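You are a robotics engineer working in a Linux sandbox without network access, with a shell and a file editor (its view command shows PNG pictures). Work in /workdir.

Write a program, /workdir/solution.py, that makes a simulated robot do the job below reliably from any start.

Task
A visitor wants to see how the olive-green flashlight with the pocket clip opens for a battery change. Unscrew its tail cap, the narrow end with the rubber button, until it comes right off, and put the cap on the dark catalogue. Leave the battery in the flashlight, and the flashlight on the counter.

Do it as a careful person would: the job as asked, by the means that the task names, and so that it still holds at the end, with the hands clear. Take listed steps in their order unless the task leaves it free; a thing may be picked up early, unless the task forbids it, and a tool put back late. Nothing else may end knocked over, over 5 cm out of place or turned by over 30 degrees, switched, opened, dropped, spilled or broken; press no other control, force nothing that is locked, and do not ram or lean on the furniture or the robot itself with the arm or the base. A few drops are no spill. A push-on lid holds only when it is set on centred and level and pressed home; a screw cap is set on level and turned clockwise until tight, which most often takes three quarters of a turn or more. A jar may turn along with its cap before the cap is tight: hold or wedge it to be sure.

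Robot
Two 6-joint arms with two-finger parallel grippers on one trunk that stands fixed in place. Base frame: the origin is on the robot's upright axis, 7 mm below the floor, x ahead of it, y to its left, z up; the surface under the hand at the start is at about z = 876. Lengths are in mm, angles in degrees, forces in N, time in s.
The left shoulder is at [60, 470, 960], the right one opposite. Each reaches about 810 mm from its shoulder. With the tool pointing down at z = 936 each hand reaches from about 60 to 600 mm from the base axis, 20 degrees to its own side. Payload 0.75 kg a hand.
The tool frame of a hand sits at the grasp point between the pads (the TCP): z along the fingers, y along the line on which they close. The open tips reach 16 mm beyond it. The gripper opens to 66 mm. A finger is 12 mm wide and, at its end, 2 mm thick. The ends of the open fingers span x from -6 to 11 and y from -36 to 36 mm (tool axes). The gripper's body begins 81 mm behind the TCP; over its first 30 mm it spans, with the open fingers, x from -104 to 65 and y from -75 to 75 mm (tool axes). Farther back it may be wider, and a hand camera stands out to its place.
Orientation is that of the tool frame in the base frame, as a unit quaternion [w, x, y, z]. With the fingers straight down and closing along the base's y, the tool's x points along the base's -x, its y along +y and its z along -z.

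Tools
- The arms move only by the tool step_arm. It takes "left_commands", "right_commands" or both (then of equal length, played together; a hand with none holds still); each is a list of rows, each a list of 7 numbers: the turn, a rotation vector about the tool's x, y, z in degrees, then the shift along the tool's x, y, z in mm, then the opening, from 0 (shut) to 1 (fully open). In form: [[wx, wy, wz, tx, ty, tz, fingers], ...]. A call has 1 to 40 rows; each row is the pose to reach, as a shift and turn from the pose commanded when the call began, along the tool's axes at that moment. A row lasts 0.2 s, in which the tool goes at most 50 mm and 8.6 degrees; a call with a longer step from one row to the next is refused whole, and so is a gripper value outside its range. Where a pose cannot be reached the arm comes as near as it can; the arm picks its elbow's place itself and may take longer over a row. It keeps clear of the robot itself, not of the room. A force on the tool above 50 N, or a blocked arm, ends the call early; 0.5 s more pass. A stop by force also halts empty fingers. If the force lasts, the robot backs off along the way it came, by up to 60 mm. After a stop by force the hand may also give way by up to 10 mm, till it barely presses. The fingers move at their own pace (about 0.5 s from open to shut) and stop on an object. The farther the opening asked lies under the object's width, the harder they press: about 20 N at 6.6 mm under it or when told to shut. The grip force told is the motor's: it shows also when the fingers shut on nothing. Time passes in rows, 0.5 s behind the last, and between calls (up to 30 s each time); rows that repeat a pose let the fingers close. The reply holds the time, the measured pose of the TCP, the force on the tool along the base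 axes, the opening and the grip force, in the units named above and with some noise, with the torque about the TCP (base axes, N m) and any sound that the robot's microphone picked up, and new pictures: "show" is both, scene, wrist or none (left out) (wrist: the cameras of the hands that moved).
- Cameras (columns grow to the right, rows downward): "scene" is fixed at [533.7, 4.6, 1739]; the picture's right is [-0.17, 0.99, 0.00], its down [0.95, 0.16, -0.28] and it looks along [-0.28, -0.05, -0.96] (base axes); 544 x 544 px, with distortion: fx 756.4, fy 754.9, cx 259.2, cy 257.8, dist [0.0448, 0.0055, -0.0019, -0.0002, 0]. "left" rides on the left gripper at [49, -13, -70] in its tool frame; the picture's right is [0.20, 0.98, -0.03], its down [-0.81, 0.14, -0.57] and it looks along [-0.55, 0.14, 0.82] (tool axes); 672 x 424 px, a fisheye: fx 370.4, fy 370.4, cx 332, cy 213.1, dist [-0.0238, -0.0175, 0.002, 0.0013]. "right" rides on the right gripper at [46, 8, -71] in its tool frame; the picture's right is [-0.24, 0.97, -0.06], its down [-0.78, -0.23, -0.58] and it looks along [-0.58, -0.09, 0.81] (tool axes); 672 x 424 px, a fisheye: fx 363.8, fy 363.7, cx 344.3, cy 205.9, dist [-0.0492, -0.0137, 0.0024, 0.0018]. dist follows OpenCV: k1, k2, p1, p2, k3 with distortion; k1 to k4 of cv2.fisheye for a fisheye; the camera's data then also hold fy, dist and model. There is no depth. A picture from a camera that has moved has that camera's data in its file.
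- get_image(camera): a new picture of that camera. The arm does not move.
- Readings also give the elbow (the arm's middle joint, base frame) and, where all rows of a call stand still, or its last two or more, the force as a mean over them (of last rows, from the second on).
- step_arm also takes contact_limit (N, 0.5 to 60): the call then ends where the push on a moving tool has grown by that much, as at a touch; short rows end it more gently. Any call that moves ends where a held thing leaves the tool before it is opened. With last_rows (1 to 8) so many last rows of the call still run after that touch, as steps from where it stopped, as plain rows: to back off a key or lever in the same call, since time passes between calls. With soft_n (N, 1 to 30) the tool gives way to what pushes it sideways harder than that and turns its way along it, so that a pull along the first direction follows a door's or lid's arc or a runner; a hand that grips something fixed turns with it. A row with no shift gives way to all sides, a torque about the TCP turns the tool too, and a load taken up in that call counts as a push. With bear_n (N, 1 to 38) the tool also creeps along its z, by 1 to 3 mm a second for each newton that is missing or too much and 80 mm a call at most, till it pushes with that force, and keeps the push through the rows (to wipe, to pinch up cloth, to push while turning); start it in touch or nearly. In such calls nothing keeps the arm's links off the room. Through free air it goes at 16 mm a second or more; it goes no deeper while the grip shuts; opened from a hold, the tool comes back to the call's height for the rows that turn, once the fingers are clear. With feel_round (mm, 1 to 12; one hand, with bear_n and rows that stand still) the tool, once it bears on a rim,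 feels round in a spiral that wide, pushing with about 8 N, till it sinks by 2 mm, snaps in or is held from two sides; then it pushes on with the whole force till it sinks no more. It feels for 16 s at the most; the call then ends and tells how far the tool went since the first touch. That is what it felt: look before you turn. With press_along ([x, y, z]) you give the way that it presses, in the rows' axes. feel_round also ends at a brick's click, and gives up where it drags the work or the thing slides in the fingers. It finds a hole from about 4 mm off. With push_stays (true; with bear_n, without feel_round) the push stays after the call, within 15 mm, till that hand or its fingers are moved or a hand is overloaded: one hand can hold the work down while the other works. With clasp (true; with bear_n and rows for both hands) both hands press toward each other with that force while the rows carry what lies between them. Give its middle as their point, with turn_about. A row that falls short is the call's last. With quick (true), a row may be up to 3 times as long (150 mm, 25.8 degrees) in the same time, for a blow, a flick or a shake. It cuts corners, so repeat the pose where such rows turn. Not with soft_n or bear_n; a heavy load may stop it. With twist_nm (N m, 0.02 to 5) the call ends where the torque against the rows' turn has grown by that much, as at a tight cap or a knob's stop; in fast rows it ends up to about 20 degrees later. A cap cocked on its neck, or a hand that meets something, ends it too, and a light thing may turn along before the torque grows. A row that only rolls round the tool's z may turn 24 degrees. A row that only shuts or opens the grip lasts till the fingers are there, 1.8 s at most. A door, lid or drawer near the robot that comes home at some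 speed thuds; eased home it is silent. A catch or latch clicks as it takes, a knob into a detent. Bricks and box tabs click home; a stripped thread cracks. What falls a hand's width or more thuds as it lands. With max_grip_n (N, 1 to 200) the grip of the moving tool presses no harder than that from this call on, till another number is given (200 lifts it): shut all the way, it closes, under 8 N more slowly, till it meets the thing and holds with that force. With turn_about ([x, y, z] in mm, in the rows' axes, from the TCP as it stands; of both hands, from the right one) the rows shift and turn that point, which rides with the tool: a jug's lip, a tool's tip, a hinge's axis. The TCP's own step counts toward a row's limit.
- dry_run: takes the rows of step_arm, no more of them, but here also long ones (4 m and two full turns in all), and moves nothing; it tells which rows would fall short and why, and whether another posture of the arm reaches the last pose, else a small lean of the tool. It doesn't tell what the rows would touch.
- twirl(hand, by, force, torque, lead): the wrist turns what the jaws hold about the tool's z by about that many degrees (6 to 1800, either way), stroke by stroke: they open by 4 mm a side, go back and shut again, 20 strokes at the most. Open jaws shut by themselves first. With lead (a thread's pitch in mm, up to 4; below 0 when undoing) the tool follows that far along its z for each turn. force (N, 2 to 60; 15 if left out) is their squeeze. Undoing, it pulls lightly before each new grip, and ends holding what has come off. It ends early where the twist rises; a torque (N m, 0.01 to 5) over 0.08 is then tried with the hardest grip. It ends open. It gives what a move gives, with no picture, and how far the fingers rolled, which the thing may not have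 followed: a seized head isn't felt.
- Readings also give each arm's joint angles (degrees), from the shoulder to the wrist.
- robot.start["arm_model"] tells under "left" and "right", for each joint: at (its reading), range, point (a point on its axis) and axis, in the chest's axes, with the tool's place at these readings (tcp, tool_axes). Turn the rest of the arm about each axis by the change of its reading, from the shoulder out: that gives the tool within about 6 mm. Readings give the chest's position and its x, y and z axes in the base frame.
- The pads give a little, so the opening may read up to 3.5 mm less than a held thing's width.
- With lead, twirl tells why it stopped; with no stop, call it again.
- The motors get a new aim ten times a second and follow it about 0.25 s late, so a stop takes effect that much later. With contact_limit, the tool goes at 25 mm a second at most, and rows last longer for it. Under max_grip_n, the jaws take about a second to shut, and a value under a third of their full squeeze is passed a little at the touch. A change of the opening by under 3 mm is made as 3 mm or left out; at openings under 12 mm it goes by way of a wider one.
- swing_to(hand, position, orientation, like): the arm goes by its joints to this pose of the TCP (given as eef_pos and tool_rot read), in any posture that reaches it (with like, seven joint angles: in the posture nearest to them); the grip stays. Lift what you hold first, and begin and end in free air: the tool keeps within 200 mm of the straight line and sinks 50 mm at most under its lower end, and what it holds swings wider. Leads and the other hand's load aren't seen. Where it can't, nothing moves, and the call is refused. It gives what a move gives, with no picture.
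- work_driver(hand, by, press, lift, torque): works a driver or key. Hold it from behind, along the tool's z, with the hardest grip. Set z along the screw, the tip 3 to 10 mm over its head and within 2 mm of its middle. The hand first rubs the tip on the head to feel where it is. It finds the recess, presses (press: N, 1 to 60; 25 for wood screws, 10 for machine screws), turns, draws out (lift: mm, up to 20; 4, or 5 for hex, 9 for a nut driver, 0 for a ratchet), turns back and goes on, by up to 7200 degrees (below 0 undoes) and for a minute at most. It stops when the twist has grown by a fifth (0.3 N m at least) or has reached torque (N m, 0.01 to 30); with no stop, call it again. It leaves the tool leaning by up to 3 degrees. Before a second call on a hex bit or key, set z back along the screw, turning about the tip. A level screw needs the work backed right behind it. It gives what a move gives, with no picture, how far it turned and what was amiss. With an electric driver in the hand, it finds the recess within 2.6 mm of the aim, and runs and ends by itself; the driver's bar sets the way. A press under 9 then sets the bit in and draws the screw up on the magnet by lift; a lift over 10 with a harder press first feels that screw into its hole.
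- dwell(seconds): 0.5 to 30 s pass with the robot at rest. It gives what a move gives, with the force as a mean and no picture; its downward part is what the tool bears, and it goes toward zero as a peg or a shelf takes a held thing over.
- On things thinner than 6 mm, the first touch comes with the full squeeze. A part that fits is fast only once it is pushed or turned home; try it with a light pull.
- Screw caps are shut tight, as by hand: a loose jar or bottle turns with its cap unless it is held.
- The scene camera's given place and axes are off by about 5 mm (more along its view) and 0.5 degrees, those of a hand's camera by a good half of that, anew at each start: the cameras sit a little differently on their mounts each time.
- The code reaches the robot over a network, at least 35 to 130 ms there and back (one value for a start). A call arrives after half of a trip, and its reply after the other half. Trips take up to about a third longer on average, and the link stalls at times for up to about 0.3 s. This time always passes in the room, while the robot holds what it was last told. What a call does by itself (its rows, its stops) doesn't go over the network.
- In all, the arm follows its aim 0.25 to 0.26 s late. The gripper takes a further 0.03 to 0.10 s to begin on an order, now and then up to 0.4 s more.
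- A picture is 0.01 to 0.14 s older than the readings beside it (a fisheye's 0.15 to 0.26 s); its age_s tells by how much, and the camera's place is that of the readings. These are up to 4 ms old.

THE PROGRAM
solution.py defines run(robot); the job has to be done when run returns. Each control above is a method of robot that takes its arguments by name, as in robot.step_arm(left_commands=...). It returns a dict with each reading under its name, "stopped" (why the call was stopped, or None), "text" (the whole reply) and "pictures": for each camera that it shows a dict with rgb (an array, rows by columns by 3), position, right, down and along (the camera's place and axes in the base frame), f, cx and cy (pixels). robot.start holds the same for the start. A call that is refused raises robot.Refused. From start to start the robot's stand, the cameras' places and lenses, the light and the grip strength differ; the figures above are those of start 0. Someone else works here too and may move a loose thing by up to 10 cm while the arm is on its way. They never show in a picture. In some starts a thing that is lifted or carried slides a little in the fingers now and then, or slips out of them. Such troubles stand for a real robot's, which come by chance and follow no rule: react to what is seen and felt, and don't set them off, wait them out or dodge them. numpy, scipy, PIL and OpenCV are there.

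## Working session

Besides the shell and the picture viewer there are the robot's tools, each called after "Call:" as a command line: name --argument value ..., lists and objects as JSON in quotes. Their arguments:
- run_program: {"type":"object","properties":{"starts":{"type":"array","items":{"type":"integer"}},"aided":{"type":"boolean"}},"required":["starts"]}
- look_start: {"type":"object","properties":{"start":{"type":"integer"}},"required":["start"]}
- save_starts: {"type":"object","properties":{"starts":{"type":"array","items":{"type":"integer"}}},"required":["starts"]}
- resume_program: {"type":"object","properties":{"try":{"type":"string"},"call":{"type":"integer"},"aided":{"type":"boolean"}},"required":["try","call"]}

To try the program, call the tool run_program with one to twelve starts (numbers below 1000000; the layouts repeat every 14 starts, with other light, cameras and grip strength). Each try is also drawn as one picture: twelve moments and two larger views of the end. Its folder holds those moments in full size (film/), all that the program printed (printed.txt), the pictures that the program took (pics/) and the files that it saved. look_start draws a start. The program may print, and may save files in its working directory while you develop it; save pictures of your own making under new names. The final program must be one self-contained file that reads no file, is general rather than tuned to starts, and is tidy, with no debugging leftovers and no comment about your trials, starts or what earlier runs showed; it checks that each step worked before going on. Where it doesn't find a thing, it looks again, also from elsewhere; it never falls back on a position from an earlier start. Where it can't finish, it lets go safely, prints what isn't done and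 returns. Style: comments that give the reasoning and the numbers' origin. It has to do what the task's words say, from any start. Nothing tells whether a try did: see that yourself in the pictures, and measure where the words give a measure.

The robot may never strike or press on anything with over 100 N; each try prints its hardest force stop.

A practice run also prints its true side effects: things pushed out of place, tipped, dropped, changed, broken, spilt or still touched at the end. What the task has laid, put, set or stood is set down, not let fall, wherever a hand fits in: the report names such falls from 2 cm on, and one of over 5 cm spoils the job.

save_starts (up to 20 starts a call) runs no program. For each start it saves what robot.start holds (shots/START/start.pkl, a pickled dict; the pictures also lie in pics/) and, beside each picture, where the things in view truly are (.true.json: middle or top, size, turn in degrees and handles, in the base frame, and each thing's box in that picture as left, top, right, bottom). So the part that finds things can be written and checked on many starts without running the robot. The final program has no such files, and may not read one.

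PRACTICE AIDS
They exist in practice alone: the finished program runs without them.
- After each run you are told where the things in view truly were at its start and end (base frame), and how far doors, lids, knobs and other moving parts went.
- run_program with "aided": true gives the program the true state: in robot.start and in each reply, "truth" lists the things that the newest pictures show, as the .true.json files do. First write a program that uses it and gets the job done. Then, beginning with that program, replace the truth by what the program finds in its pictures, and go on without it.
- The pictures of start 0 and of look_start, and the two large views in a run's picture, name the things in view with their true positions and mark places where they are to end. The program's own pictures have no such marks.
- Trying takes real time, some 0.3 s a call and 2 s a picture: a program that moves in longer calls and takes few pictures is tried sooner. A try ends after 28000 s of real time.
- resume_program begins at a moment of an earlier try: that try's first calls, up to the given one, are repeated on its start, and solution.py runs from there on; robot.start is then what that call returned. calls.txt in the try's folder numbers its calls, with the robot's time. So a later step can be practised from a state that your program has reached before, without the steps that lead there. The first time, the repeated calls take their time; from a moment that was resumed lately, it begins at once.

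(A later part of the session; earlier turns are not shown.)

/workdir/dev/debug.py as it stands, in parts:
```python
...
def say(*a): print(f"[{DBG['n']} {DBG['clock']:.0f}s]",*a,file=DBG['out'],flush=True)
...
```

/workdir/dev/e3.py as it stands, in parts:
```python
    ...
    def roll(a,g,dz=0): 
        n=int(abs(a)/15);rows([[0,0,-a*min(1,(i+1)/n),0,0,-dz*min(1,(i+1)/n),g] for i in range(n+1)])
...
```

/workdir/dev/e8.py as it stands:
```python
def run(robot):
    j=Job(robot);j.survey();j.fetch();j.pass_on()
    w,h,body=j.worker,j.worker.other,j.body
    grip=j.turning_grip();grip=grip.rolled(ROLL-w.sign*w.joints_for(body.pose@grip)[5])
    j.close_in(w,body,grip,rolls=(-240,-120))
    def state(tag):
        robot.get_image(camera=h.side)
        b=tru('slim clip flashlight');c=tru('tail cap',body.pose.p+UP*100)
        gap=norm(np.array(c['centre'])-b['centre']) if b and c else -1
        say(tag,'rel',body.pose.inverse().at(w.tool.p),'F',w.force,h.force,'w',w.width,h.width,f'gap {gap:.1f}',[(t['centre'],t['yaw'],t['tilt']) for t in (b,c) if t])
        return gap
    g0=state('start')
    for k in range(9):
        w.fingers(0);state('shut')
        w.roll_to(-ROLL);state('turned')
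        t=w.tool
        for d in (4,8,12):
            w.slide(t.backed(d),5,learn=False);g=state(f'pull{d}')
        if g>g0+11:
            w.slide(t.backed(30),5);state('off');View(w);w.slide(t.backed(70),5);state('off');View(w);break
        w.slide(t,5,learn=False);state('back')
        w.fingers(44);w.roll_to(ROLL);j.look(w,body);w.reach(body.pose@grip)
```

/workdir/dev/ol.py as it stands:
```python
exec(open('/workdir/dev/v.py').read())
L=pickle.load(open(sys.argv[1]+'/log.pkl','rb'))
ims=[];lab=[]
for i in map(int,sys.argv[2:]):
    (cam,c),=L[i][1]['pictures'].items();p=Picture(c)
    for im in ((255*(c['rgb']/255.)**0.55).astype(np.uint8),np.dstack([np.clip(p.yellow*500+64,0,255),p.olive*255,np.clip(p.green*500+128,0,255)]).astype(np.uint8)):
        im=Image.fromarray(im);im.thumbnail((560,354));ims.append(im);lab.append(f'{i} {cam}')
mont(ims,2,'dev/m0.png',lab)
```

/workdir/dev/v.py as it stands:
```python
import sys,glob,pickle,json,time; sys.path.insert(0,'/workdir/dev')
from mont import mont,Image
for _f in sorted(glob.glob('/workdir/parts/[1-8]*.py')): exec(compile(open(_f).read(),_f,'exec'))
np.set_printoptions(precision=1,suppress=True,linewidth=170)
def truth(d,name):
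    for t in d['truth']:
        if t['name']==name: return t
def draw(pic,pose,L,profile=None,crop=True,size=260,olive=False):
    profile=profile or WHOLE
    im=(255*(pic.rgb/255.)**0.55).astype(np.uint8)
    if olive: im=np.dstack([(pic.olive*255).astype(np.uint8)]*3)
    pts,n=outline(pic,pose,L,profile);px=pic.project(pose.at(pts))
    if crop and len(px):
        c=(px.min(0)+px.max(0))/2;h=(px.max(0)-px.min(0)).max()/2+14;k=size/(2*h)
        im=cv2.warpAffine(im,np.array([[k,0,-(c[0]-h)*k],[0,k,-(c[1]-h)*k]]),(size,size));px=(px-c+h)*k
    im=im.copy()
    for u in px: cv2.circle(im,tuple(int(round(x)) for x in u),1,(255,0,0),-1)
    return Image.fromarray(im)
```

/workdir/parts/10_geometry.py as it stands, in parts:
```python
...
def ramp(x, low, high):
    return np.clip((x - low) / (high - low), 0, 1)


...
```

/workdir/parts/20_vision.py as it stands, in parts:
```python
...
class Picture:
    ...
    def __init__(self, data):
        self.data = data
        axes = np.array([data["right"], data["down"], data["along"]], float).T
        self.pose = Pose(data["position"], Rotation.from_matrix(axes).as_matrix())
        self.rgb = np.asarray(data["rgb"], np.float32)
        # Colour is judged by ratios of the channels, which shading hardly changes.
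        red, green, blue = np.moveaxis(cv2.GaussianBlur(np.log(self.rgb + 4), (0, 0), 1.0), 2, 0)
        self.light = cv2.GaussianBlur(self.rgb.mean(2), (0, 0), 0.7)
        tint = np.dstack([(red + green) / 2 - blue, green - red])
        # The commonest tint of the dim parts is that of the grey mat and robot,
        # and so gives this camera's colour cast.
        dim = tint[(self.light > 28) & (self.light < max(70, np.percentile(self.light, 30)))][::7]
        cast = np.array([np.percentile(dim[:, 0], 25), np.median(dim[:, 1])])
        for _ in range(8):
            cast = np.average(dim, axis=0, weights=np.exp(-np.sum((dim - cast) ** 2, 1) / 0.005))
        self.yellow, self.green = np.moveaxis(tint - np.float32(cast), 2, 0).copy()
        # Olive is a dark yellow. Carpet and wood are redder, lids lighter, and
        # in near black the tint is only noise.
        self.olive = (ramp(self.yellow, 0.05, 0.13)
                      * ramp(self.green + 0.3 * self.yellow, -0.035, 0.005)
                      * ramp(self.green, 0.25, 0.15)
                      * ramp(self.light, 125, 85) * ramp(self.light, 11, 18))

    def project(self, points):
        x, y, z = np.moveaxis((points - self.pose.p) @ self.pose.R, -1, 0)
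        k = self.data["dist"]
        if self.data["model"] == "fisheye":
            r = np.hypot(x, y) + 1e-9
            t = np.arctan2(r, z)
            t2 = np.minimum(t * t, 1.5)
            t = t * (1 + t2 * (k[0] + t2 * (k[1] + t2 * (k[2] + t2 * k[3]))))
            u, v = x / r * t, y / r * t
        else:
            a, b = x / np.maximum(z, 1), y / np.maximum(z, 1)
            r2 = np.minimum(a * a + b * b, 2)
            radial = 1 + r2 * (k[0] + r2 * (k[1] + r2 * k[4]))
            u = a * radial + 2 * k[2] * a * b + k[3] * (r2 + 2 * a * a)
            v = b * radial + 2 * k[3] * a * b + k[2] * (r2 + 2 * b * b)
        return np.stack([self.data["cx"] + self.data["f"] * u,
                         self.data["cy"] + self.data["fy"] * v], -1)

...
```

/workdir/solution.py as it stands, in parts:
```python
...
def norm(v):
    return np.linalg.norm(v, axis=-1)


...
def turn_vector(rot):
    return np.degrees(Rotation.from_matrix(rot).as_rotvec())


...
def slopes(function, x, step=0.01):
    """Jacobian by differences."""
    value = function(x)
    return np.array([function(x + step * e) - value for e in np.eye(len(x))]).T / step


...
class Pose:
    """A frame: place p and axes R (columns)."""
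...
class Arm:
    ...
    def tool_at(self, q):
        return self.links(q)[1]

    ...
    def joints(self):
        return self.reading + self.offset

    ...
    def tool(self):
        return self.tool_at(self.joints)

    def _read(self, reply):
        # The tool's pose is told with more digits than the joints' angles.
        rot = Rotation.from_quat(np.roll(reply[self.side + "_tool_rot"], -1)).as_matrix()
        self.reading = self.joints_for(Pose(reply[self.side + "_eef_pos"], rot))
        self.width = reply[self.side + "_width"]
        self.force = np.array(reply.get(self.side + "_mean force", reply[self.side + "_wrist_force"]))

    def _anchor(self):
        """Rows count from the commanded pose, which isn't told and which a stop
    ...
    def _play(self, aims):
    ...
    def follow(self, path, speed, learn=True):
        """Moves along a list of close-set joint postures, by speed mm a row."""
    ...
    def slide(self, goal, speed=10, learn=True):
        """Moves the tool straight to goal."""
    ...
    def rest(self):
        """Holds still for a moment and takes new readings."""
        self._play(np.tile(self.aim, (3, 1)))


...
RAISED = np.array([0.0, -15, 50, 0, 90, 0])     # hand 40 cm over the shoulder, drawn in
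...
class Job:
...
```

View /workdir/dev/m0.png

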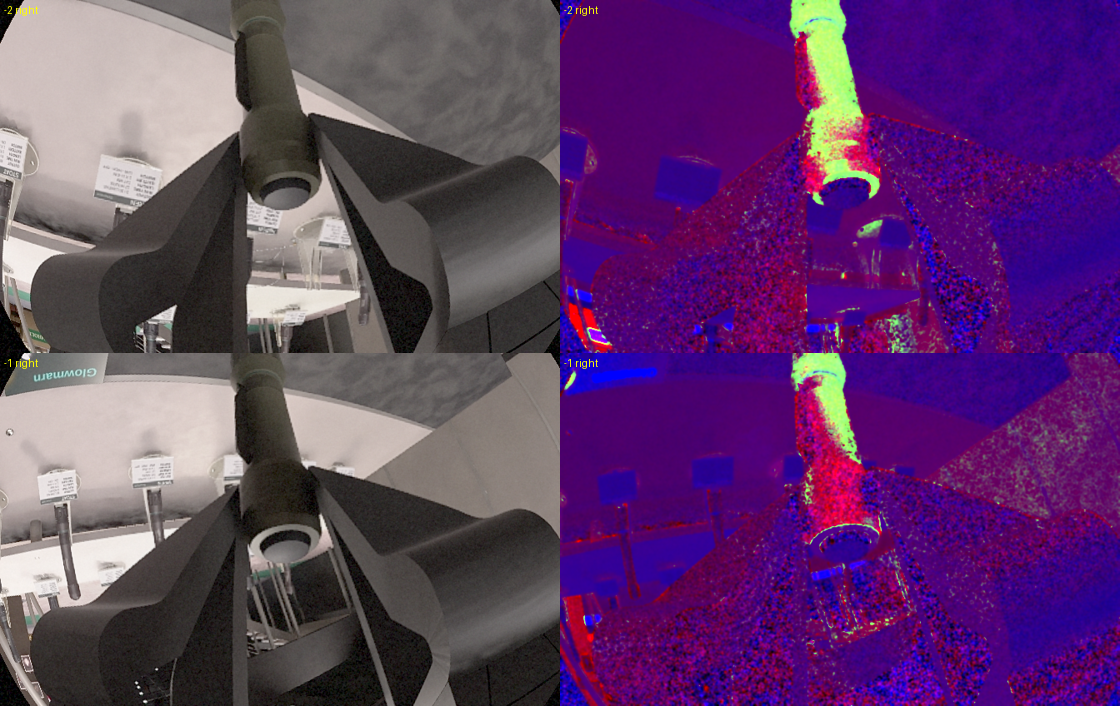

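```bash
cd /workdir && python3 - <<'E'
s=open('parts/20_vision.py').read()
old=s[s.index("        # Colour is judged by ratios"):s.index("    def project(self")]
new='''        self.light = cv2.GaussianBlur(self.rgb.mean(2), (0, 0), 0.7)
        # Colour is judged by ratios of the channels, which shading hardly changes.
        red, green, blue = np.moveaxis(np.log(self.rgb + 4), 2, 0)
        tint = np.dstack([(red + green) / 2 - blue, green - red])
        # Deep shade is grainy, so there the tint is a mean over more of the shade.
        shade = np.float32(ramp(self.light, 24, 14))[..., None]
        wide = cv2.GaussianBlur(np.dstack([tint * shade, shade]), (0, 0), 3.0)
        tint = (1 - shade) * cv2.GaussianBlur(tint, (0, 0), 1.0) + shade * wide[..., :2] / (wide[..., 2:] + 1e-3)
        # The commonest tint of the dim parts is that of the grey mat and robot,
        # and so gives this camera's colour cast.
        dim = tint[(self.light > 28) & (self.light < max(70, np.percentile(self.light, 30)))][::7]
        cast = np.array([np.percentile(dim[:, 0], 25), np.median(dim[:, 1])])
        for _ in range(8):
            cast = np.average(dim, axis=0, weights=np.exp(-np.sum((dim - cast) ** 2, 1) / 0.005))
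        self.yellow, self.green = np.moveaxis(tint - np.float32(cast), 2, 0).copy()
        # Olive is a dark yellow. Carpet and wood are redder, and lids lighter.
        self.olive = (ramp(self.yellow, 0.05, 0.13) * ramp(self.green + 0.3 * self.yellow, -0.035, 0.005)
                      * ramp(self.green, 0.25, 0.15) * ramp(self.light, 125, 85))

'''
open('parts/20_vision.py','w').write(s.replace(old,new))
E
python3 dev/ol.py runs/016_start0 -5 -1; python3 - <<'E'
import pickle,numpy as np
L=pickle.load(open('/workdir/runs/016_start0/log.pkl','rb'));im=L[-1][1]['pictures']['right']['rgb'].astype(float)
for n,(x,y) in dict(cap=(335,170),tube=(315,90),fing=(200,290),fing2=(260,270),fing3=(480,330)).items(): p=im[y-8:y+8,x-8:x+8].reshape(-1,3);print(n,p.mean(0).round(1),p.std(0).round(1))
E
```

```text
cap [8.2 6.4 3.9] [1.9 1.8 1.8]
tube [13.3 10.9  7.8] [3.4 3.4 2.8]
fing [16.2 13.3 12.6] [5.5 4.6 4.7]
fing2 [9.5 8.3 7.8] [6.2 5.7 5.2]
fing3 [9.8 8.4 8.1] [11.2 10.2  9.9]
```

View /workdir/dev/m0.png

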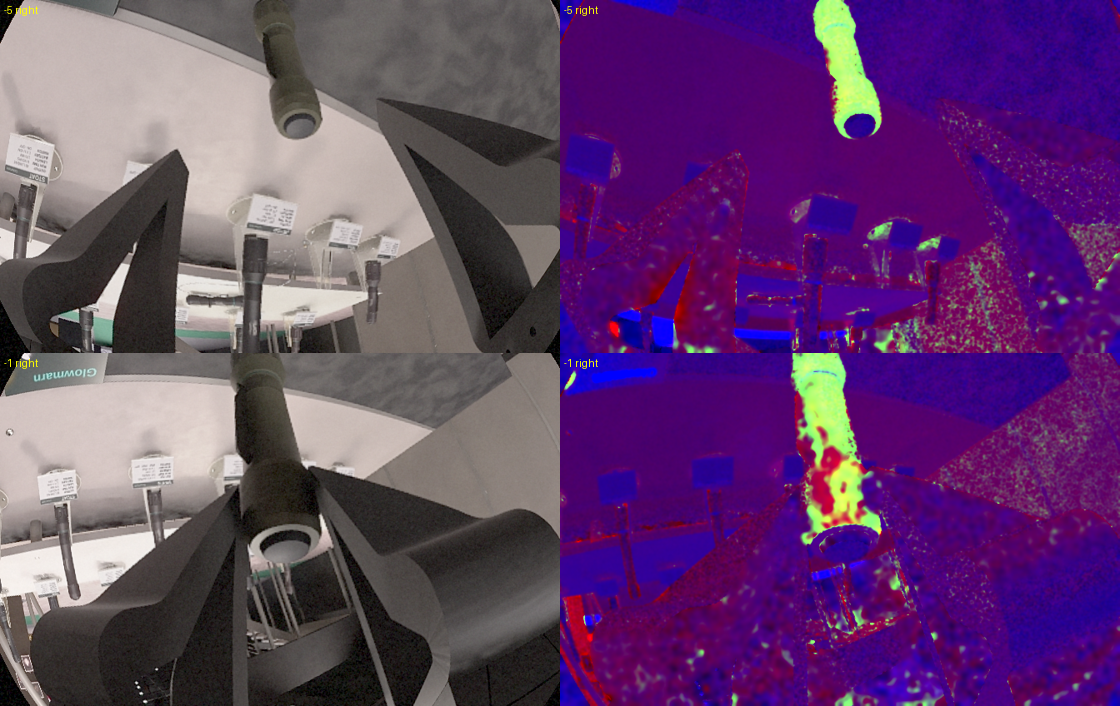

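```bash
cd /workdir && python3 - <<'E'
s=open('parts/20_vision.py').read()
s=s.replace('''        self.olive = (ramp(self.yellow, 0.05, 0.13) * ramp(self.green + 0.3 * self.yellow, -0.035, 0.005)
                      * ramp(self.green, 0.25, 0.15) * ramp(self.light, 125, 85))
''','''        self.olive = (ramp(self.yellow, 0.05, 0.13) * ramp(self.green, 0.25, 0.15) * ramp(self.light, 125, 85)
                      * ramp(self.green + 0.3 * self.yellow + 0.06 * shade[..., 0], -0.035, 0.005))
''')
open('parts/20_vision.py','w').write(s)
E
cat parts/[1-6]*.py dev/e8.py dev/debug.py > solution.py
```

```text
(no output)
```

Call:
run_program --starts '[0]' --aided true

```text
start 0: the program ran to its end; ended at 120 s after 75 calls; force stops 0; side effects: finch was pushed out of place; finch is still touched; picture: runs/017_start0/film.png
truly, at the start (base frame, mm): slim clip flashlight middle [490.0, -44.0, 929.0], turned -14.0 degrees; finch flashlight tail switch middle [490.0, -44.0, 1008.0], slid to -0.0 (shut 0.0, open 2.0); tail cap middle [490.0, -44.0, 995.0], turned -14.0 degrees; bound catalogue middle [437.0, -221.0, 880.0], turned -93.0 degrees; lid middle [502.0, -461.0, 1071.0], turned -103.0 degrees; water bottle middle [502.0, -461.0, 975.0], turned -103.0 degrees; lid middle [638.0, -369.0, 1071.0], turned -58.0 degrees; water bottle middle [638.0, -369.0, 975.0], turned -58.0 degrees
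truly, at the end (base frame, mm): slim clip flashlight middle [380.0, -89.0, 1055.0], turned 16.0 degrees; finch flashlight pocket clip middle [378.0, -109.0, 1076.0], turned to -0.0 degrees (shut 0.0, open 6.0); finch flashlight tail switch middle [362.0, -114.0, 1127.0], slid to -0.0 (shut 0.0, open 2.0); tail cap middle [365.0, -109.0, 1115.0], turned 16.0 degrees; bound catalogue middle [437.0, -221.0, 880.0], turned -93.0 degrees; spec card middle [708.0, -77.0, 910.0], turned -91.0 degrees; lid middle [502.0, -461.0, 1071.0], turned -103.0 degrees; lid middle [638.0, -369.0, 1071.0], turned -58.0 degrees; spec card middle [713.0, -242.0, 910.0], turned -90.0 degrees; slim fluted flashlight middle [768.0, -72.0, 964.0], turned -91.0 degrees; spec card middle [716.0, 85.0, 910.0], turned -92.0 degrees; water bottle middle [638.0, -369.0, 975.0], turned -58.0 degrees; tail cap middle [791.0, -73.0, 1022.0], turned -91.0 degrees; water bottle middle [502.0, -461.0, 975.0], turned -103.0 degrees; slim finned flashlight middle [779.0, -243.0, 979.0], turned -90.0 degrees; long flashlight middle [791.0, 82.0, 1000.0], turned -92.0 degrees
truly, parts that move: finch flashlight tail switch slides from 0 (shut) to 2 (open) mm: -0 at the start, -0 to -0 on the way, -0 at the end; flashlights drawer slides from 0 (shut) to 353 (open) mm: 43.9 at the start, 43.9 to 43.9 on the way, 43.9 at the end; finch flashlight pocket clip turns from 0 (shut) to 6 (open) degrees: -0 at the start, -0 to -0 on the way, -0 at the end; wren flashlight tail switch slides from 0 (shut) to 2 (open) mm: -0 at the start, -0 to -0 on the way, -0 at the end
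EXC ok(helper, body)
    ~~~~~~~~~^^^^^^^^^^^^^^
  File "solution.py", line 1071, in look
    raise Trouble(f"the {thing.name} is not where it was")
<run_path>.Trouble: the flashlight is not where it was
```

```bash
cd /workdir && cat $(ls -d runs/* | tail -1)/dbg.txt | sed -n '/PASS_ON/,$p' | cut -c1-250
```

```text
[49 80s] PASS_ON
[49 80s]  landing r [ 408. -214.  903.] cost 1.3 lean 0
[49 80s]  meeting [ 384.  -64. 1004.] tilt 22 lean 84
[50 85s]  go r [ 357. -102. 1120.] q [ 45.  -5.  96.  20.  46. -41.]
[51 85s]   see#8 r fla ok 0.59/0.74 inn [ 0.1  0.3 -0.4  0.1  0.3] L 130.7 tilt 22 err [-7.7  9.3  1.1] 22
[52 92s]  go l [ 403.  -27. 1050.] q [ 39.  45.  42.  61.  84. -86.]
[54 94s]   see#9 l fla ok 0.55/0.72 inn [ 8.9 -7.  -1.1  0.1  1.2] L 130.7 tilt 22 err [-3.3  4.4 -0.1] 22
[59 100s]   settle l [-6.1 -0.9 -4. ] q [ 41.  50.  37.  61.  82. -84.]
[60 100s]   see#10 l fla ok 0.53/0.58 inn [ 0.9 -0.3 -1.7  1.1 -1.5] L 130.9 tilt 22 err [-2.2  4.1  1.3] 22
[65 108s]   settle l [ 0.7  0.6 -0.6] q [ 44.  53.  31.  60.  82. -82.]
[66 108s]   see#11 l fla ok 0.54/0.50 inn [ 1.6  1.3 -1.2  0.1 -0.3] L 130.9 tilt 23 err [-1.8  3.9  1.4] 22
[71 115s]   settle l [-2.1 -1.1 -0.4] q [ 43.  53.  32.  60.  81. -82.]
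[72 116s]   fingers l 0 -> 24.4 F [-15.9  13.9   0.7]
[73 118s]   fingers r 66 -> 65.8 F [7.6 8.6 0.2]
[75 120s]   see#12 l fla NO 0.40/0.50 inn [-0.9  1.2 -0.7  0.9 -0.1] L 131.1 tilt 23 err [0.  2.2 1.2] 23
[75 120s]   see#13 l fla NO 0.34/0.50 inn [-1.5  0.4  1.4  0.2  0.6] L 131.1 tilt 23 err [0.  2.2 1.2] 23
[75 120s]   see#14 l fla NO 0.05/0.30 inn [  5.9  16.6   4.9  12.6 -11.2] L 131.1 tilt 23 err [0.  2.2 1.2] 23
[75 120s] Traceback (most recent call last):
  File "solution.py", line 1258, in run
    try: _run(Spy(robot))
         ~~~~^^^^^^^^^^^^
  File "solution.py", line 1185, in run
    j=Job(robot);j.survey();j.fetch();j.pass_on()
                                      ~~~~~~~~~^^
  File "solution.py", line 1233, in g
    r=f(self,*a,**k)
  File "solution.py", line 1177, in pass_on
    self.look(helper, body)
    ~~~~~~~~~^^^^^^^^^^^^^^
  File "solution.py", line 1071, in look
    raise Trouble(f"the {thing.name} is not where it was")
<run_path>.Trouble: the flashlight is not where it was

[75 120s] real 145 cpu 10
```

```bash
cd /workdir && python3 dev/ol.py runs/017_start0 -4 -1
```

```text
(no output)
```

View /workdir/dev/m0.png

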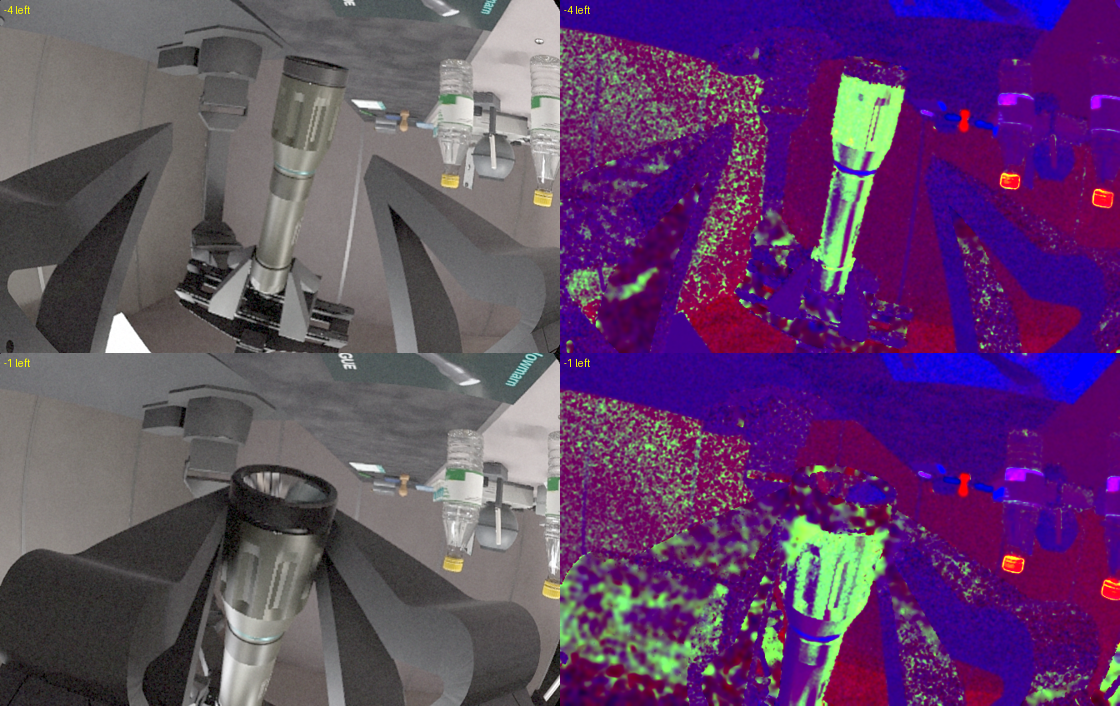

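```bash
cd /workdir && cat > dev/e9.py <<'E'
def run(robot):
    j=Job(robot);a=j.arms[0]
    np.set_printoptions(precision=2,suppress=True,linewidth=200,formatter={'float':lambda x:f'{x:5.2f}'})
    for b in j.arms: b.follow(np.linspace(b.joints,np.r_[b.joints[0],RAISED[1:]],20)[1:],40)
    q0=np.array([39,40,42,61,84,-86.]);a.follow(np.linspace(a.joints,q0,20)[1:],40)
    t0=a.tool_at(q0)
    for d in ([0,0,37],[0,0,65],[2,1,64],[-2,0,66],[0,0,0]):
        q=a.slide(t0@Pose(d));say(d,'err',a.joints-q,'lag',a.reading-a.aim)
        for i in range(4):
            b=a.aim.copy();a.follow([q],15);say('  d',a.aim-b,'err',a.joints-q,'lag',a.reading-a.aim)
        a.rest();say('  rest err',a.joints-q)
E
cat parts/[1-6]*.py dev/e9.py dev/debug.py > solution.py
```

```text
(no output)
```

Call:
run_program --starts '[0]' --aided true

```text
start 0: the program ran to its end; ended at 53 s after 35 calls; force stops 0; side effects: none; picture: runs/018_start0/film.png
truly, at the start (base frame, mm): slim clip flashlight middle [490.0, -44.0, 929.0], turned -14.0 degrees; finch flashlight tail switch middle [490.0, -44.0, 1008.0], slid to -0.0 (shut 0.0, open 2.0); tail cap middle [490.0, -44.0, 995.0], turned -14.0 degrees; bound catalogue middle [437.0, -221.0, 880.0], turned -93.0 degrees; lid middle [502.0, -461.0, 1071.0], turned -103.0 degrees; water bottle middle [502.0, -461.0, 975.0], turned -103.0 degrees; lid middle [638.0, -369.0, 1071.0], turned -58.0 degrees; water bottle middle [638.0, -369.0, 975.0], turned -58.0 degrees
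truly, at the end (base frame, mm): slim clip flashlight middle [490.0, -44.0, 929.0], turned -14.0 degrees; finch flashlight tail switch middle [490.0, -44.0, 1008.0], slid to -0.0 (shut 0.0, open 2.0); tail cap middle [490.0, -44.0, 995.0], turned -14.0 degrees; finch flashlight pocket clip middle [487.0, -56.0, 956.0], turned to -0.0 degrees (shut 0.0, open 6.0); bound catalogue middle [437.0, -221.0, 880.0], turned -93.0 degrees; spec card middle [708.0, -77.0, 910.0], turned -91.0 degrees; spec card middle [716.0, 85.0, 910.0], turned -92.0 degrees; slim fluted flashlight middle [768.0, -72.0, 964.0], turned -91.0 degrees; tail cap middle [791.0, -73.0, 1022.0], turned -91.0 degrees; long flashlight middle [791.0, 82.0, 1000.0], turned -92.0 degrees; lid middle [638.0, -369.0, 1071.0], turned -58.0 degrees; spec card middle [713.0, -242.0, 910.0], turned -90.0 degrees; tail cap middle [822.0, 81.0, 1094.0], turned -92.0 degrees; water bottle middle [638.0, -369.0, 975.0], turned -58.0 degrees; flashlights drawer middle [464.0, 250.0, 753.0], slid to 43.9 (shut 0.0, open 353.0)
truly, parts that move: finch flashlight tail switch slides from 0 (shut) to 2 (open) mm: -0 at the start, -0 to -0 on the way, -0 at the end; flashlights drawer slides from 0 (shut) to 353 (open) mm: 43.9 at the start, 43.9 to 43.9 on the way, 43.9 at the end; finch flashlight pocket clip turns from 0 (shut) to 6 (open) degrees: -0 at the start, -0 to -0 on the way, -0 at the end
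```

```bash
cd /workdir && cat $(ls -d runs/* | tail -1)/dbg.txt | cut -c1-250
```

```text
[6 13s] [0, 0, 37] err [-0.09  0.07 -0.22  0.28 -0.06 -0.25] lag [-0.24 -0.13  1.68 -0.28 -0.06 -0.40]
[7 14s]   d [ 0.09 -1.83  2.25 -0.71  0.10  0.25] err [-0.02  0.14  1.45 -0.10 -0.10 -0.25] lag [-0.26  1.77  1.10  0.05 -0.20 -0.66]
[8 15s]   d [ 0.02 -0.14 -2.03  0.71  0.10  0.25] err [ 0.11  0.10 -0.78  0.12  0.28  0.89] lag [-0.15  1.87  0.90 -0.43  0.08  0.23]
[9 17s]   d [-0.35 -0.10  0.58 -0.61 -0.14 -0.30] err [ 0.08 -0.01 -0.64 -0.25  0.18  0.55] lag [ 0.16  1.86  0.46 -0.20  0.12  0.20]
[10 18s]   d [-0.08  0.01  0.64  0.49 -0.18 -0.55] err [-0.02  0.08 -0.53  0.02  0.11 -0.26] lag [ 0.14  1.94 -0.07 -0.41  0.24 -0.06]
[11 19s]   rest err [-0.02  0.08 -0.53  0.02  0.11 -0.26]
[12 21s] [0, 0, 65] err [ 0.17  0.05  0.76  0.02 -0.50 -0.92] lag [-0.09 -0.08  1.67 -0.18 -0.26 -0.69]
[13 22s]   d [-0.40 -1.99 -0.76 -0.02  0.15  0.92] err [ 0.14  0.32 -0.70 -0.14 -0.44  0.15] lag [ 0.28  2.18  0.97 -0.32 -0.36 -0.55]
[14 24s]   d [-0.14 -0.32  1.73  0.23  0.44 -0.63] err [-0.06  0.33 -0.05 -0.22  0.54  0.45] lag [ 0.22  2.51 -0.12 -0.63  0.18  0.39]
[15 25s]   d [ 0.37 -0.33  0.05  0.22 -0.09 -0.45] err [ 0.07  0.22  0.61  0.24  0.19 -0.35] lag [-0.02  2.73  0.49 -0.39 -0.07  0.04]
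[16 26s]   d [-0.31 -0.22 -1.08 -0.45 -0.19  0.94] err [-0.00 -0.08 -0.45 -0.08  0.27  0.63] lag [ 0.22  2.65  0.51 -0.27  0.20  0.08]
[17 27s]   rest err [-0.01 -0.05 -0.53 -0.09  0.30  0.67]
[18 29s] [2, 1, 64] err [ 0.00 -0.21  0.67 -0.05 -0.44 -0.42] lag [ 0.22 -0.29  1.16 -0.44 -0.24 -0.38]
[19 30s]   d [-0.00  0.21 -0.02  0.05  0.02 -0.04] err [-0.14  0.77  0.35  0.06 -0.24 -0.55] lag [ 0.08  0.48  0.86 -0.38 -0.06 -0.46]
[20 32s]   d [ 0.25 -2.95 -0.35 -0.18  0.24  0.55] err [-0.10  0.19 -0.01  0.06 -0.04  0.34] lag [-0.12  2.84  0.86 -0.21 -0.11 -0.13]
[21 33s]   d [ 0.10 -0.19  0.01 -0.06  0.04 -0.09] err [-0.00 -0.25 -0.04 -0.05 -0.07  0.28] lag [-0.13  2.60  0.82 -0.27 -0.18 -0.09]
[22 34s]   d [ 0.00  2.37  0.04  0.17  0.07 -0.28] err [ 0.00  0.02 -0.33  0.03  0.20  0.15] lag [-0.12  0.50  0.49 -0.35  0.02  0.06]
[23 36s]   rest err [ 0.00  0.02 -0.33  0.03  0.20  0.15]
[24 37s] [-2, 0, 66] err [ 0.02  0.05  0.23 -0.09  0.16  0.05] lag [-0.11  2.65  0.72 -0.36 -0.07 -0.08]
[25 38s]   d [-0.02 -0.05 -0.37  0.11 -0.16 -0.19] err [ 0.05  0.11 -0.12 -0.10  0.24 -0.11] lag [-0.06  2.75  0.74 -0.48  0.16 -0.06]
[26 40s]   d [-0.33 -0.11 -0.30  0.10 -0.24  0.13] err [ 0.03 -0.01 -0.57  0.14 -0.09 -0.09] lag [ 0.25  2.74  0.59 -0.34  0.07 -0.16]
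[27 41s]   d [-0.03  0.01  0.57 -0.13  0.14  0.09] err [ 0.01 -0.37 -0.26  0.03  0.00  0.29] lag [ 0.26  2.38  0.33 -0.33  0.02  0.13]
[28 42s]   d [-0.01  2.25  0.26 -0.03 -0.00 -0.11] err [-0.05 -0.20  0.26  0.11 -0.16 -0.03] lag [ 0.21  0.30  0.58 -0.22 -0.14 -0.09]
[29 44s]   rest err [-0.06 -0.23  0.31  0.12 -0.16 -0.06]
[30 47s] [0, 0, 0] err [-0.03 -0.27  0.13 -0.11 -0.38 -0.01] lag [ 0.22  2.47  0.87 -0.46 -0.36 -0.10]
[31 48s]   d [ 0.03  2.44 -0.13  0.11  0.38  0.01] err [-0.14 -0.10  0.11  0.12  0.08 -0.06] lag [ 0.08  0.20  0.98 -0.34 -0.28 -0.16]
[32 49s]   d [ 0.33  0.10 -0.11 -0.12 -0.43 -0.23] err [-0.04  0.25 -0.59  0.06  0.25  0.17] lag [-0.15  0.45  0.39 -0.27  0.32  0.30]
[33 51s]   d [ 0.04 -2.27  0.39 -0.06 -0.25  0.23] err [-0.01  0.26 -0.55  0.04 -0.02  0.01] lag [-0.16  2.73  0.03 -0.23  0.30 -0.09]
[34 52s]   d [ 0.01 -0.26  0.55 -0.04  0.02 -0.01] err [ 0.10  0.21 -0.02  0.01 -0.17  0.04] lag [-0.07  2.95  0.01 -0.21  0.13 -0.05]
[35 53s]   rest err [ 0.10  0.21 -0.02  0.01 -0.17  0.04]
[35 53s] real 41 cpu 0
```

```bash
cd /workdir && cat > dev/e9.py <<'E'
def run(robot):
    j=Job(robot);a=j.arms[0]
    np.set_printoptions(precision=2,suppress=True,linewidth=200,formatter={'float':lambda x:f'{x:5.2f}'})
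    for b in j.arms: b.follow(np.linspace(b.joints,np.r_[b.joints[0],RAISED[1:]],20)[1:],40)
    q0=np.array([39,45,36,61,84,-86.]);a.follow(np.linspace(a.joints,q0,20)[1:],40)
    def sw(aim):
        here=a.tool_at(aim);a.aim=aim
        a._read(robot.swing_to(hand=a.side, position=here.p.tolist(), like=np.insert(aim, 2, 0).tolist(),orientation=np.roll(Rotation.from_matrix(here.R).as_quat(), 1).tolist()))
    s=np.array([1,-1,1,1,1,1.])
    for mode in('swing','rows'):
      for d in (3,.3,.3,.3,.3,-.3,-.3,-.3,-.3,-3,-.3,-.3):
        b=a.reading
        if mode=='swing': sw(a.aim+d*s)
        else: a._play(np.array([a.aim+d*s]*2))
        say(mode,f'{d:4}','moved',(a.reading-b)*s,'lag',a.reading-a.aim)
E
cat parts/[1-6]*.py dev/e9.py dev/debug.py > solution.py
```

```text
(no output)
```

Call:
run_program --starts '[0]' --aided true

```text
start 0: the program ran to its end; ended at 21 s after 18 calls; force stops 0; side effects: none; picture: runs/019_start0/film.png
truly, at the start (base frame, mm): slim clip flashlight middle [490.0, -44.0, 929.0], turned -14.0 degrees; finch flashlight tail switch middle [490.0, -44.0, 1008.0], slid to -0.0 (shut 0.0, open 2.0); tail cap middle [490.0, -44.0, 995.0], turned -14.0 degrees; bound catalogue middle [437.0, -221.0, 880.0], turned -93.0 degrees; lid middle [502.0, -461.0, 1071.0], turned -103.0 degrees; water bottle middle [502.0, -461.0, 975.0], turned -103.0 degrees; lid middle [638.0, -369.0, 1071.0], turned -58.0 degrees; water bottle middle [638.0, -369.0, 975.0], turned -58.0 degrees
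truly, at the end (base frame, mm): slim clip flashlight middle [490.0, -44.0, 929.0], turned -14.0 degrees; finch flashlight tail switch middle [490.0, -44.0, 1008.0], slid to -0.0 (shut 0.0, open 2.0); tail cap middle [490.0, -44.0, 995.0], turned -14.0 degrees; finch flashlight pocket clip middle [487.0, -56.0, 956.0], turned to -0.0 degrees (shut 0.0, open 6.0); bound catalogue middle [437.0, -221.0, 880.0], turned -93.0 degrees; spec card middle [708.0, -77.0, 910.0], turned -91.0 degrees; spec card middle [716.0, 85.0, 910.0], turned -92.0 degrees; slim fluted flashlight middle [768.0, -72.0, 964.0], turned -91.0 degrees; tail cap middle [791.0, -73.0, 1022.0], turned -91.0 degrees; spec card middle [713.0, -242.0, 910.0], turned -90.0 degrees; long flashlight middle [791.0, 82.0, 1000.0], turned -92.0 degrees; lid middle [638.0, -369.0, 1071.0], turned -58.0 degrees; water bottle middle [638.0, -369.0, 975.0], turned -58.0 degrees; flashlights drawer middle [464.0, 250.0, 753.0], slid to 43.9 (shut 0.0, open 353.0); tail cap middle [822.0, 81.0, 1094.0], turned -92.0 degrees; slim finned flashlight middle [779.0, -243.0, 979.0], turned -90.0 degrees
truly, parts that move: finch flashlight tail switch slides from 0 (shut) to 2 (open) mm: -0 at the start, -0 to -0 on the way, -0 at the end; flashlights drawer slides from 0 (shut) to 353 (open) mm: 43.9 at the start, 43.9 to 43.9 on the way, 43.9 at the end; finch flashlight pocket clip turns from 0 (shut) to 6 (open) degrees: -0 at the start, -0 to -0 on the way, -0 at the end
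EXC     return self._answer()
           ~~~~~~~~~~~~^^
Refused: row 1 steps farther than a row can; nothing moved
```

```bash
cd /workdir && cat $(ls -d runs/* | tail -1)/dbg.txt | cut -c1-250
```

```text
[6 12s] swing    3 moved [ 2.72 -0.33  0.70  2.97  2.88  3.25] lag [-0.12  2.94 -0.13 -0.88 -0.39 -0.01]
[7 13s] swing  0.3 moved [ 0.27  0.53  0.93  0.56  0.27 -0.11] lag [-0.15  2.72  0.50 -0.62 -0.43 -0.42]
[8 14s] swing  0.3 moved [ 0.24  0.12  0.15  0.36  0.54  0.21] lag [-0.21  2.90  0.35 -0.56 -0.18 -0.51]
[9 14s] swing  0.3 moved [ 0.32  0.29  0.14  0.21  0.18  0.72] lag [-0.19  2.90  0.19 -0.65 -0.30 -0.09]
[10 15s] swing  0.3 moved [ 0.31  0.07 -0.06  0.19  0.64  0.38] lag [-0.17  3.13 -0.17 -0.77  0.04 -0.01]
[11 16s] swing -0.3 moved [-0.01  0.02 -0.03 -0.00  0.03  0.04] lag [ 0.12  2.82  0.10 -0.47  0.37  0.33]
[12 17s] swing -0.3 moved [-0.20 -0.04 -0.40 -0.08 -0.17 -0.20] lag [ 0.22  2.56  0.00 -0.24  0.50  0.43]
[13 17s] swing -0.3 moved [-0.37  0.24  0.20 -0.36 -0.56 -0.22] lag [ 0.14  2.02  0.50 -0.30  0.25  0.50]
[14 18s] swing -0.3 moved [-0.29 -0.05 -0.11 -0.28 -0.25 -0.60] lag [ 0.15  1.77  0.69 -0.28  0.30  0.20]
[15 19s] swing   -3 moved [-3.00 -1.65 -3.09 -2.80 -2.80 -2.73] lag [ 0.16  0.42  0.60 -0.08  0.50  0.46]
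[16 20s] swing -0.3 moved [-0.30 -0.27  0.15 -0.31 -1.04 -1.22] lag [ 0.16  0.39  1.06 -0.10 -0.24 -0.46]
[17 21s] swing -0.3 moved [-0.30 -0.23 -0.53 -0.32  0.20  0.23] lag [ 0.16  0.33  0.83 -0.12  0.25  0.07]
[18 21s] Traceback (most recent call last):
  File "solution.py", line 1251, in run
    try: _run(Spy(robot))
         ~~~~^^^^^^^^^^^^
  File "solution.py", line 1197, in run
    else: a._play(np.array([a.aim+d*s]*2))
          ~~~~~~~^^^^^^^^^^^^^^^^^^^^^^^^^
  File "solution.py", line 558, in _play
    reply = self.robot.step_arm(**{self.side + "_commands": rows.tolist()})
  File "solution.py", line 1211, in f
    d=getattr(s.r,n)(**k)
           ~~~~~~~~~~~~^^
Refused: row 1 steps farther than a row can; nothing moved

[18 21s] real 15 cpu 0
```

```bash
cd /workdir && cat > dev/e9.py <<'E'
def run(robot):
    j=Job(robot);a=j.arms[0]
    np.set_printoptions(precision=2,suppress=True,linewidth=200,formatter={'float':lambda x:f'{x:4.1f}'})
    for b in j.arms: b.follow(np.linspace(b.joints,np.r_[b.joints[0],RAISED[1:]],20)[1:],40)
    rec=[]
    def note(): rec.append((a.aim.copy(),a.reading.copy(),a.force.copy()))
    for q0 in (np.array([45,-5,85,20,50,-40.]),np.array([39,30,42,0,84,0.])):
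      for mode in 'AB':
        a.follow(np.linspace(a.joints,q0,20)[1:],40);a._anchor()
        t0=a.tool_at(q0)
        for d in ([0,0,37],[0,0,65],[2,1,64],[-2,0,66],[0,3,63]):
            goal=t0@Pose(d);q=a.slide(goal);note();E=[norm(a.tool.p-goal.p)]
            for i in range(4):
                old=a.lag.copy()
                if mode=='A': a.follow([q],15)
                else:
                    J=slopes(lambda x:np.r_[a.tool_at(x).p-goal.p,0.5*turn_vector(goal.R.T@a.tool_at(x).R)],a.joints)
                    e=np.r_[a.tool.p-goal.p,0.5*turn_vector(goal.R.T@a.tool.R)]
                    dq=-np.linalg.solve(J.T@J+np.diag([1,3,1.5,.7,.7,.7])**2,J.T@e)
                    a.follow([a.joints+dq],15);a.lag=(a.lag+old)/2
                note();E.append(norm(a.tool.p-goal.p))
            say(mode,np.array(E),f'rot {norm(turn_vector(goal.R.T@a.tool.R)):.1f}')
    pickle.dump(rec,open('rec.pkl','wb'))
E
cat parts/[1-6]*.py dev/e9.py dev/debug.py > solution.py
```

```text
(no output)
```

Call:
run_program --starts '[13]' --aided true

```text
start 13: the program ran to its end; ended at 149 s after 112 calls; force stops 0; side effects: none; picture: runs/020_start13/film.png
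truly, at the start (base frame, mm): slim clip flashlight middle [544.0, -71.0, 933.0], turned -4.0 degrees; finch flashlight tail switch middle [544.0, -71.0, 1012.0], slid to -0.0 (shut 0.0, open 2.0); tail cap middle [544.0, -71.0, 999.0], turned -4.0 degrees; finch flashlight pocket clip middle [543.0, -84.0, 960.0], turned to -0.0 degrees (shut 0.0, open 6.0); bound catalogue middle [495.0, -227.0, 884.0], turned -95.0 degrees; lid middle [696.0, 61.0, 1075.0], turned 15.0 degrees
truly, at the end (base frame, mm): slim clip flashlight middle [544.0, -71.0, 933.0], turned -4.0 degrees; finch flashlight tail switch middle [544.0, -71.0, 1012.0], slid to -0.0 (shut 0.0, open 2.0); lid middle [696.0, 61.0, 1075.0], turned 15.0 degrees; tail cap middle [544.0, -71.0, 999.0], turned -4.0 degrees; water bottle middle [696.0, 61.0, 979.0], turned 15.0 degrees; finch flashlight pocket clip middle [543.0, -84.0, 960.0], turned to -0.0 degrees (shut 0.0, open 6.0); spec card middle [786.0, 69.0, 914.0], turned -94.0 degrees; long flashlight middle [861.0, 64.0, 1004.0], turned -94.0 degrees; spec card middle [772.0, -92.0, 914.0], turned -93.0 degrees; spec card middle [818.0, 224.0, 914.0], turned -95.0 degrees; bound catalogue middle [495.0, -227.0, 884.0], turned -95.0 degrees; slim fluted flashlight middle [833.0, -90.0, 968.0], turned -93.0 degrees; tail cap middle [892.0, 61.0, 1099.0], turned -94.0 degrees; tail cap middle [855.0, -91.0, 1026.0], turned -93.0 degrees
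truly, parts that move: finch flashlight tail switch slides from 0 (shut) to 2 (open) mm: -0 at the start, -0 to -0 on the way, -0 at the end; finch flashlight pocket clip turns from 0 (shut) to 6 (open) degrees: -0 at the start, -0 to -0 on the way, -0 at the end; cards drawer slides from 0 (shut) to 354 (open) mm: 0 at the start, 0 to 0 on the way, 0 at the end
```

```bash
cd /workdir && cat $(ls -d runs/* | tail -1)/dbg.txt | cut -c1-250
```

```text
[11 18s] A [ 9.1  6.3  3.9  3.0  2.2] rot 0.3
[16 25s] A [ 2.3  0.8  1.9  1.3  0.9] rot 0.2
[21 31s] A [ 1.7  0.7  0.8  1.7  0.8] rot 0.4
[26 37s] A [ 1.8  1.2  1.8  1.7  1.4] rot 0.5
[31 44s] A [ 1.5  0.9  2.3  2.1  2.0] rot 0.3
[38 53s] B [10.0  7.8  3.2  1.3  0.9] rot 1.5
[43 60s] B [ 1.5  2.5  3.2  2.7  1.6] rot 0.2
[48 66s] B [ 0.9  0.5  1.0  1.3  1.7] rot 0.6
[53 72s] B [ 1.1  3.5  0.9  4.3  1.2] rot 0.8
[58 78s] B [ 1.1  2.5  0.9  1.6  2.0] rot 0.1
[65 88s] A [12.7  7.8  2.9  1.0  5.0] rot 0.3
[70 96s] A [ 5.1  5.5  1.8  3.7  2.6] rot 0.3
[75 102s] A [ 3.2  1.6  3.2  1.3  1.2] rot 0.2
[80 108s] A [ 1.4  1.3  0.4  0.3  0.2] rot 0.1
[85 114s] A [ 1.0  1.6  1.1  0.7  2.2] rot 0.2
[92 123s] B [13.0  6.3  3.8  4.2  0.8] rot 1.1
[97 130s] B [ 1.9  1.6  2.4  2.7  2.8] rot 0.3
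[102 136s] B [10.4  2.1  3.6  4.6  3.3] rot 0.4
[107 142s] B [ 1.4  1.4  1.4  3.9  2.6] rot 0.3
[112 149s] B [ 3.3  3.8  1.1  0.6  0.6] rot 0.2
[112 149s] real 111 cpu 1
```

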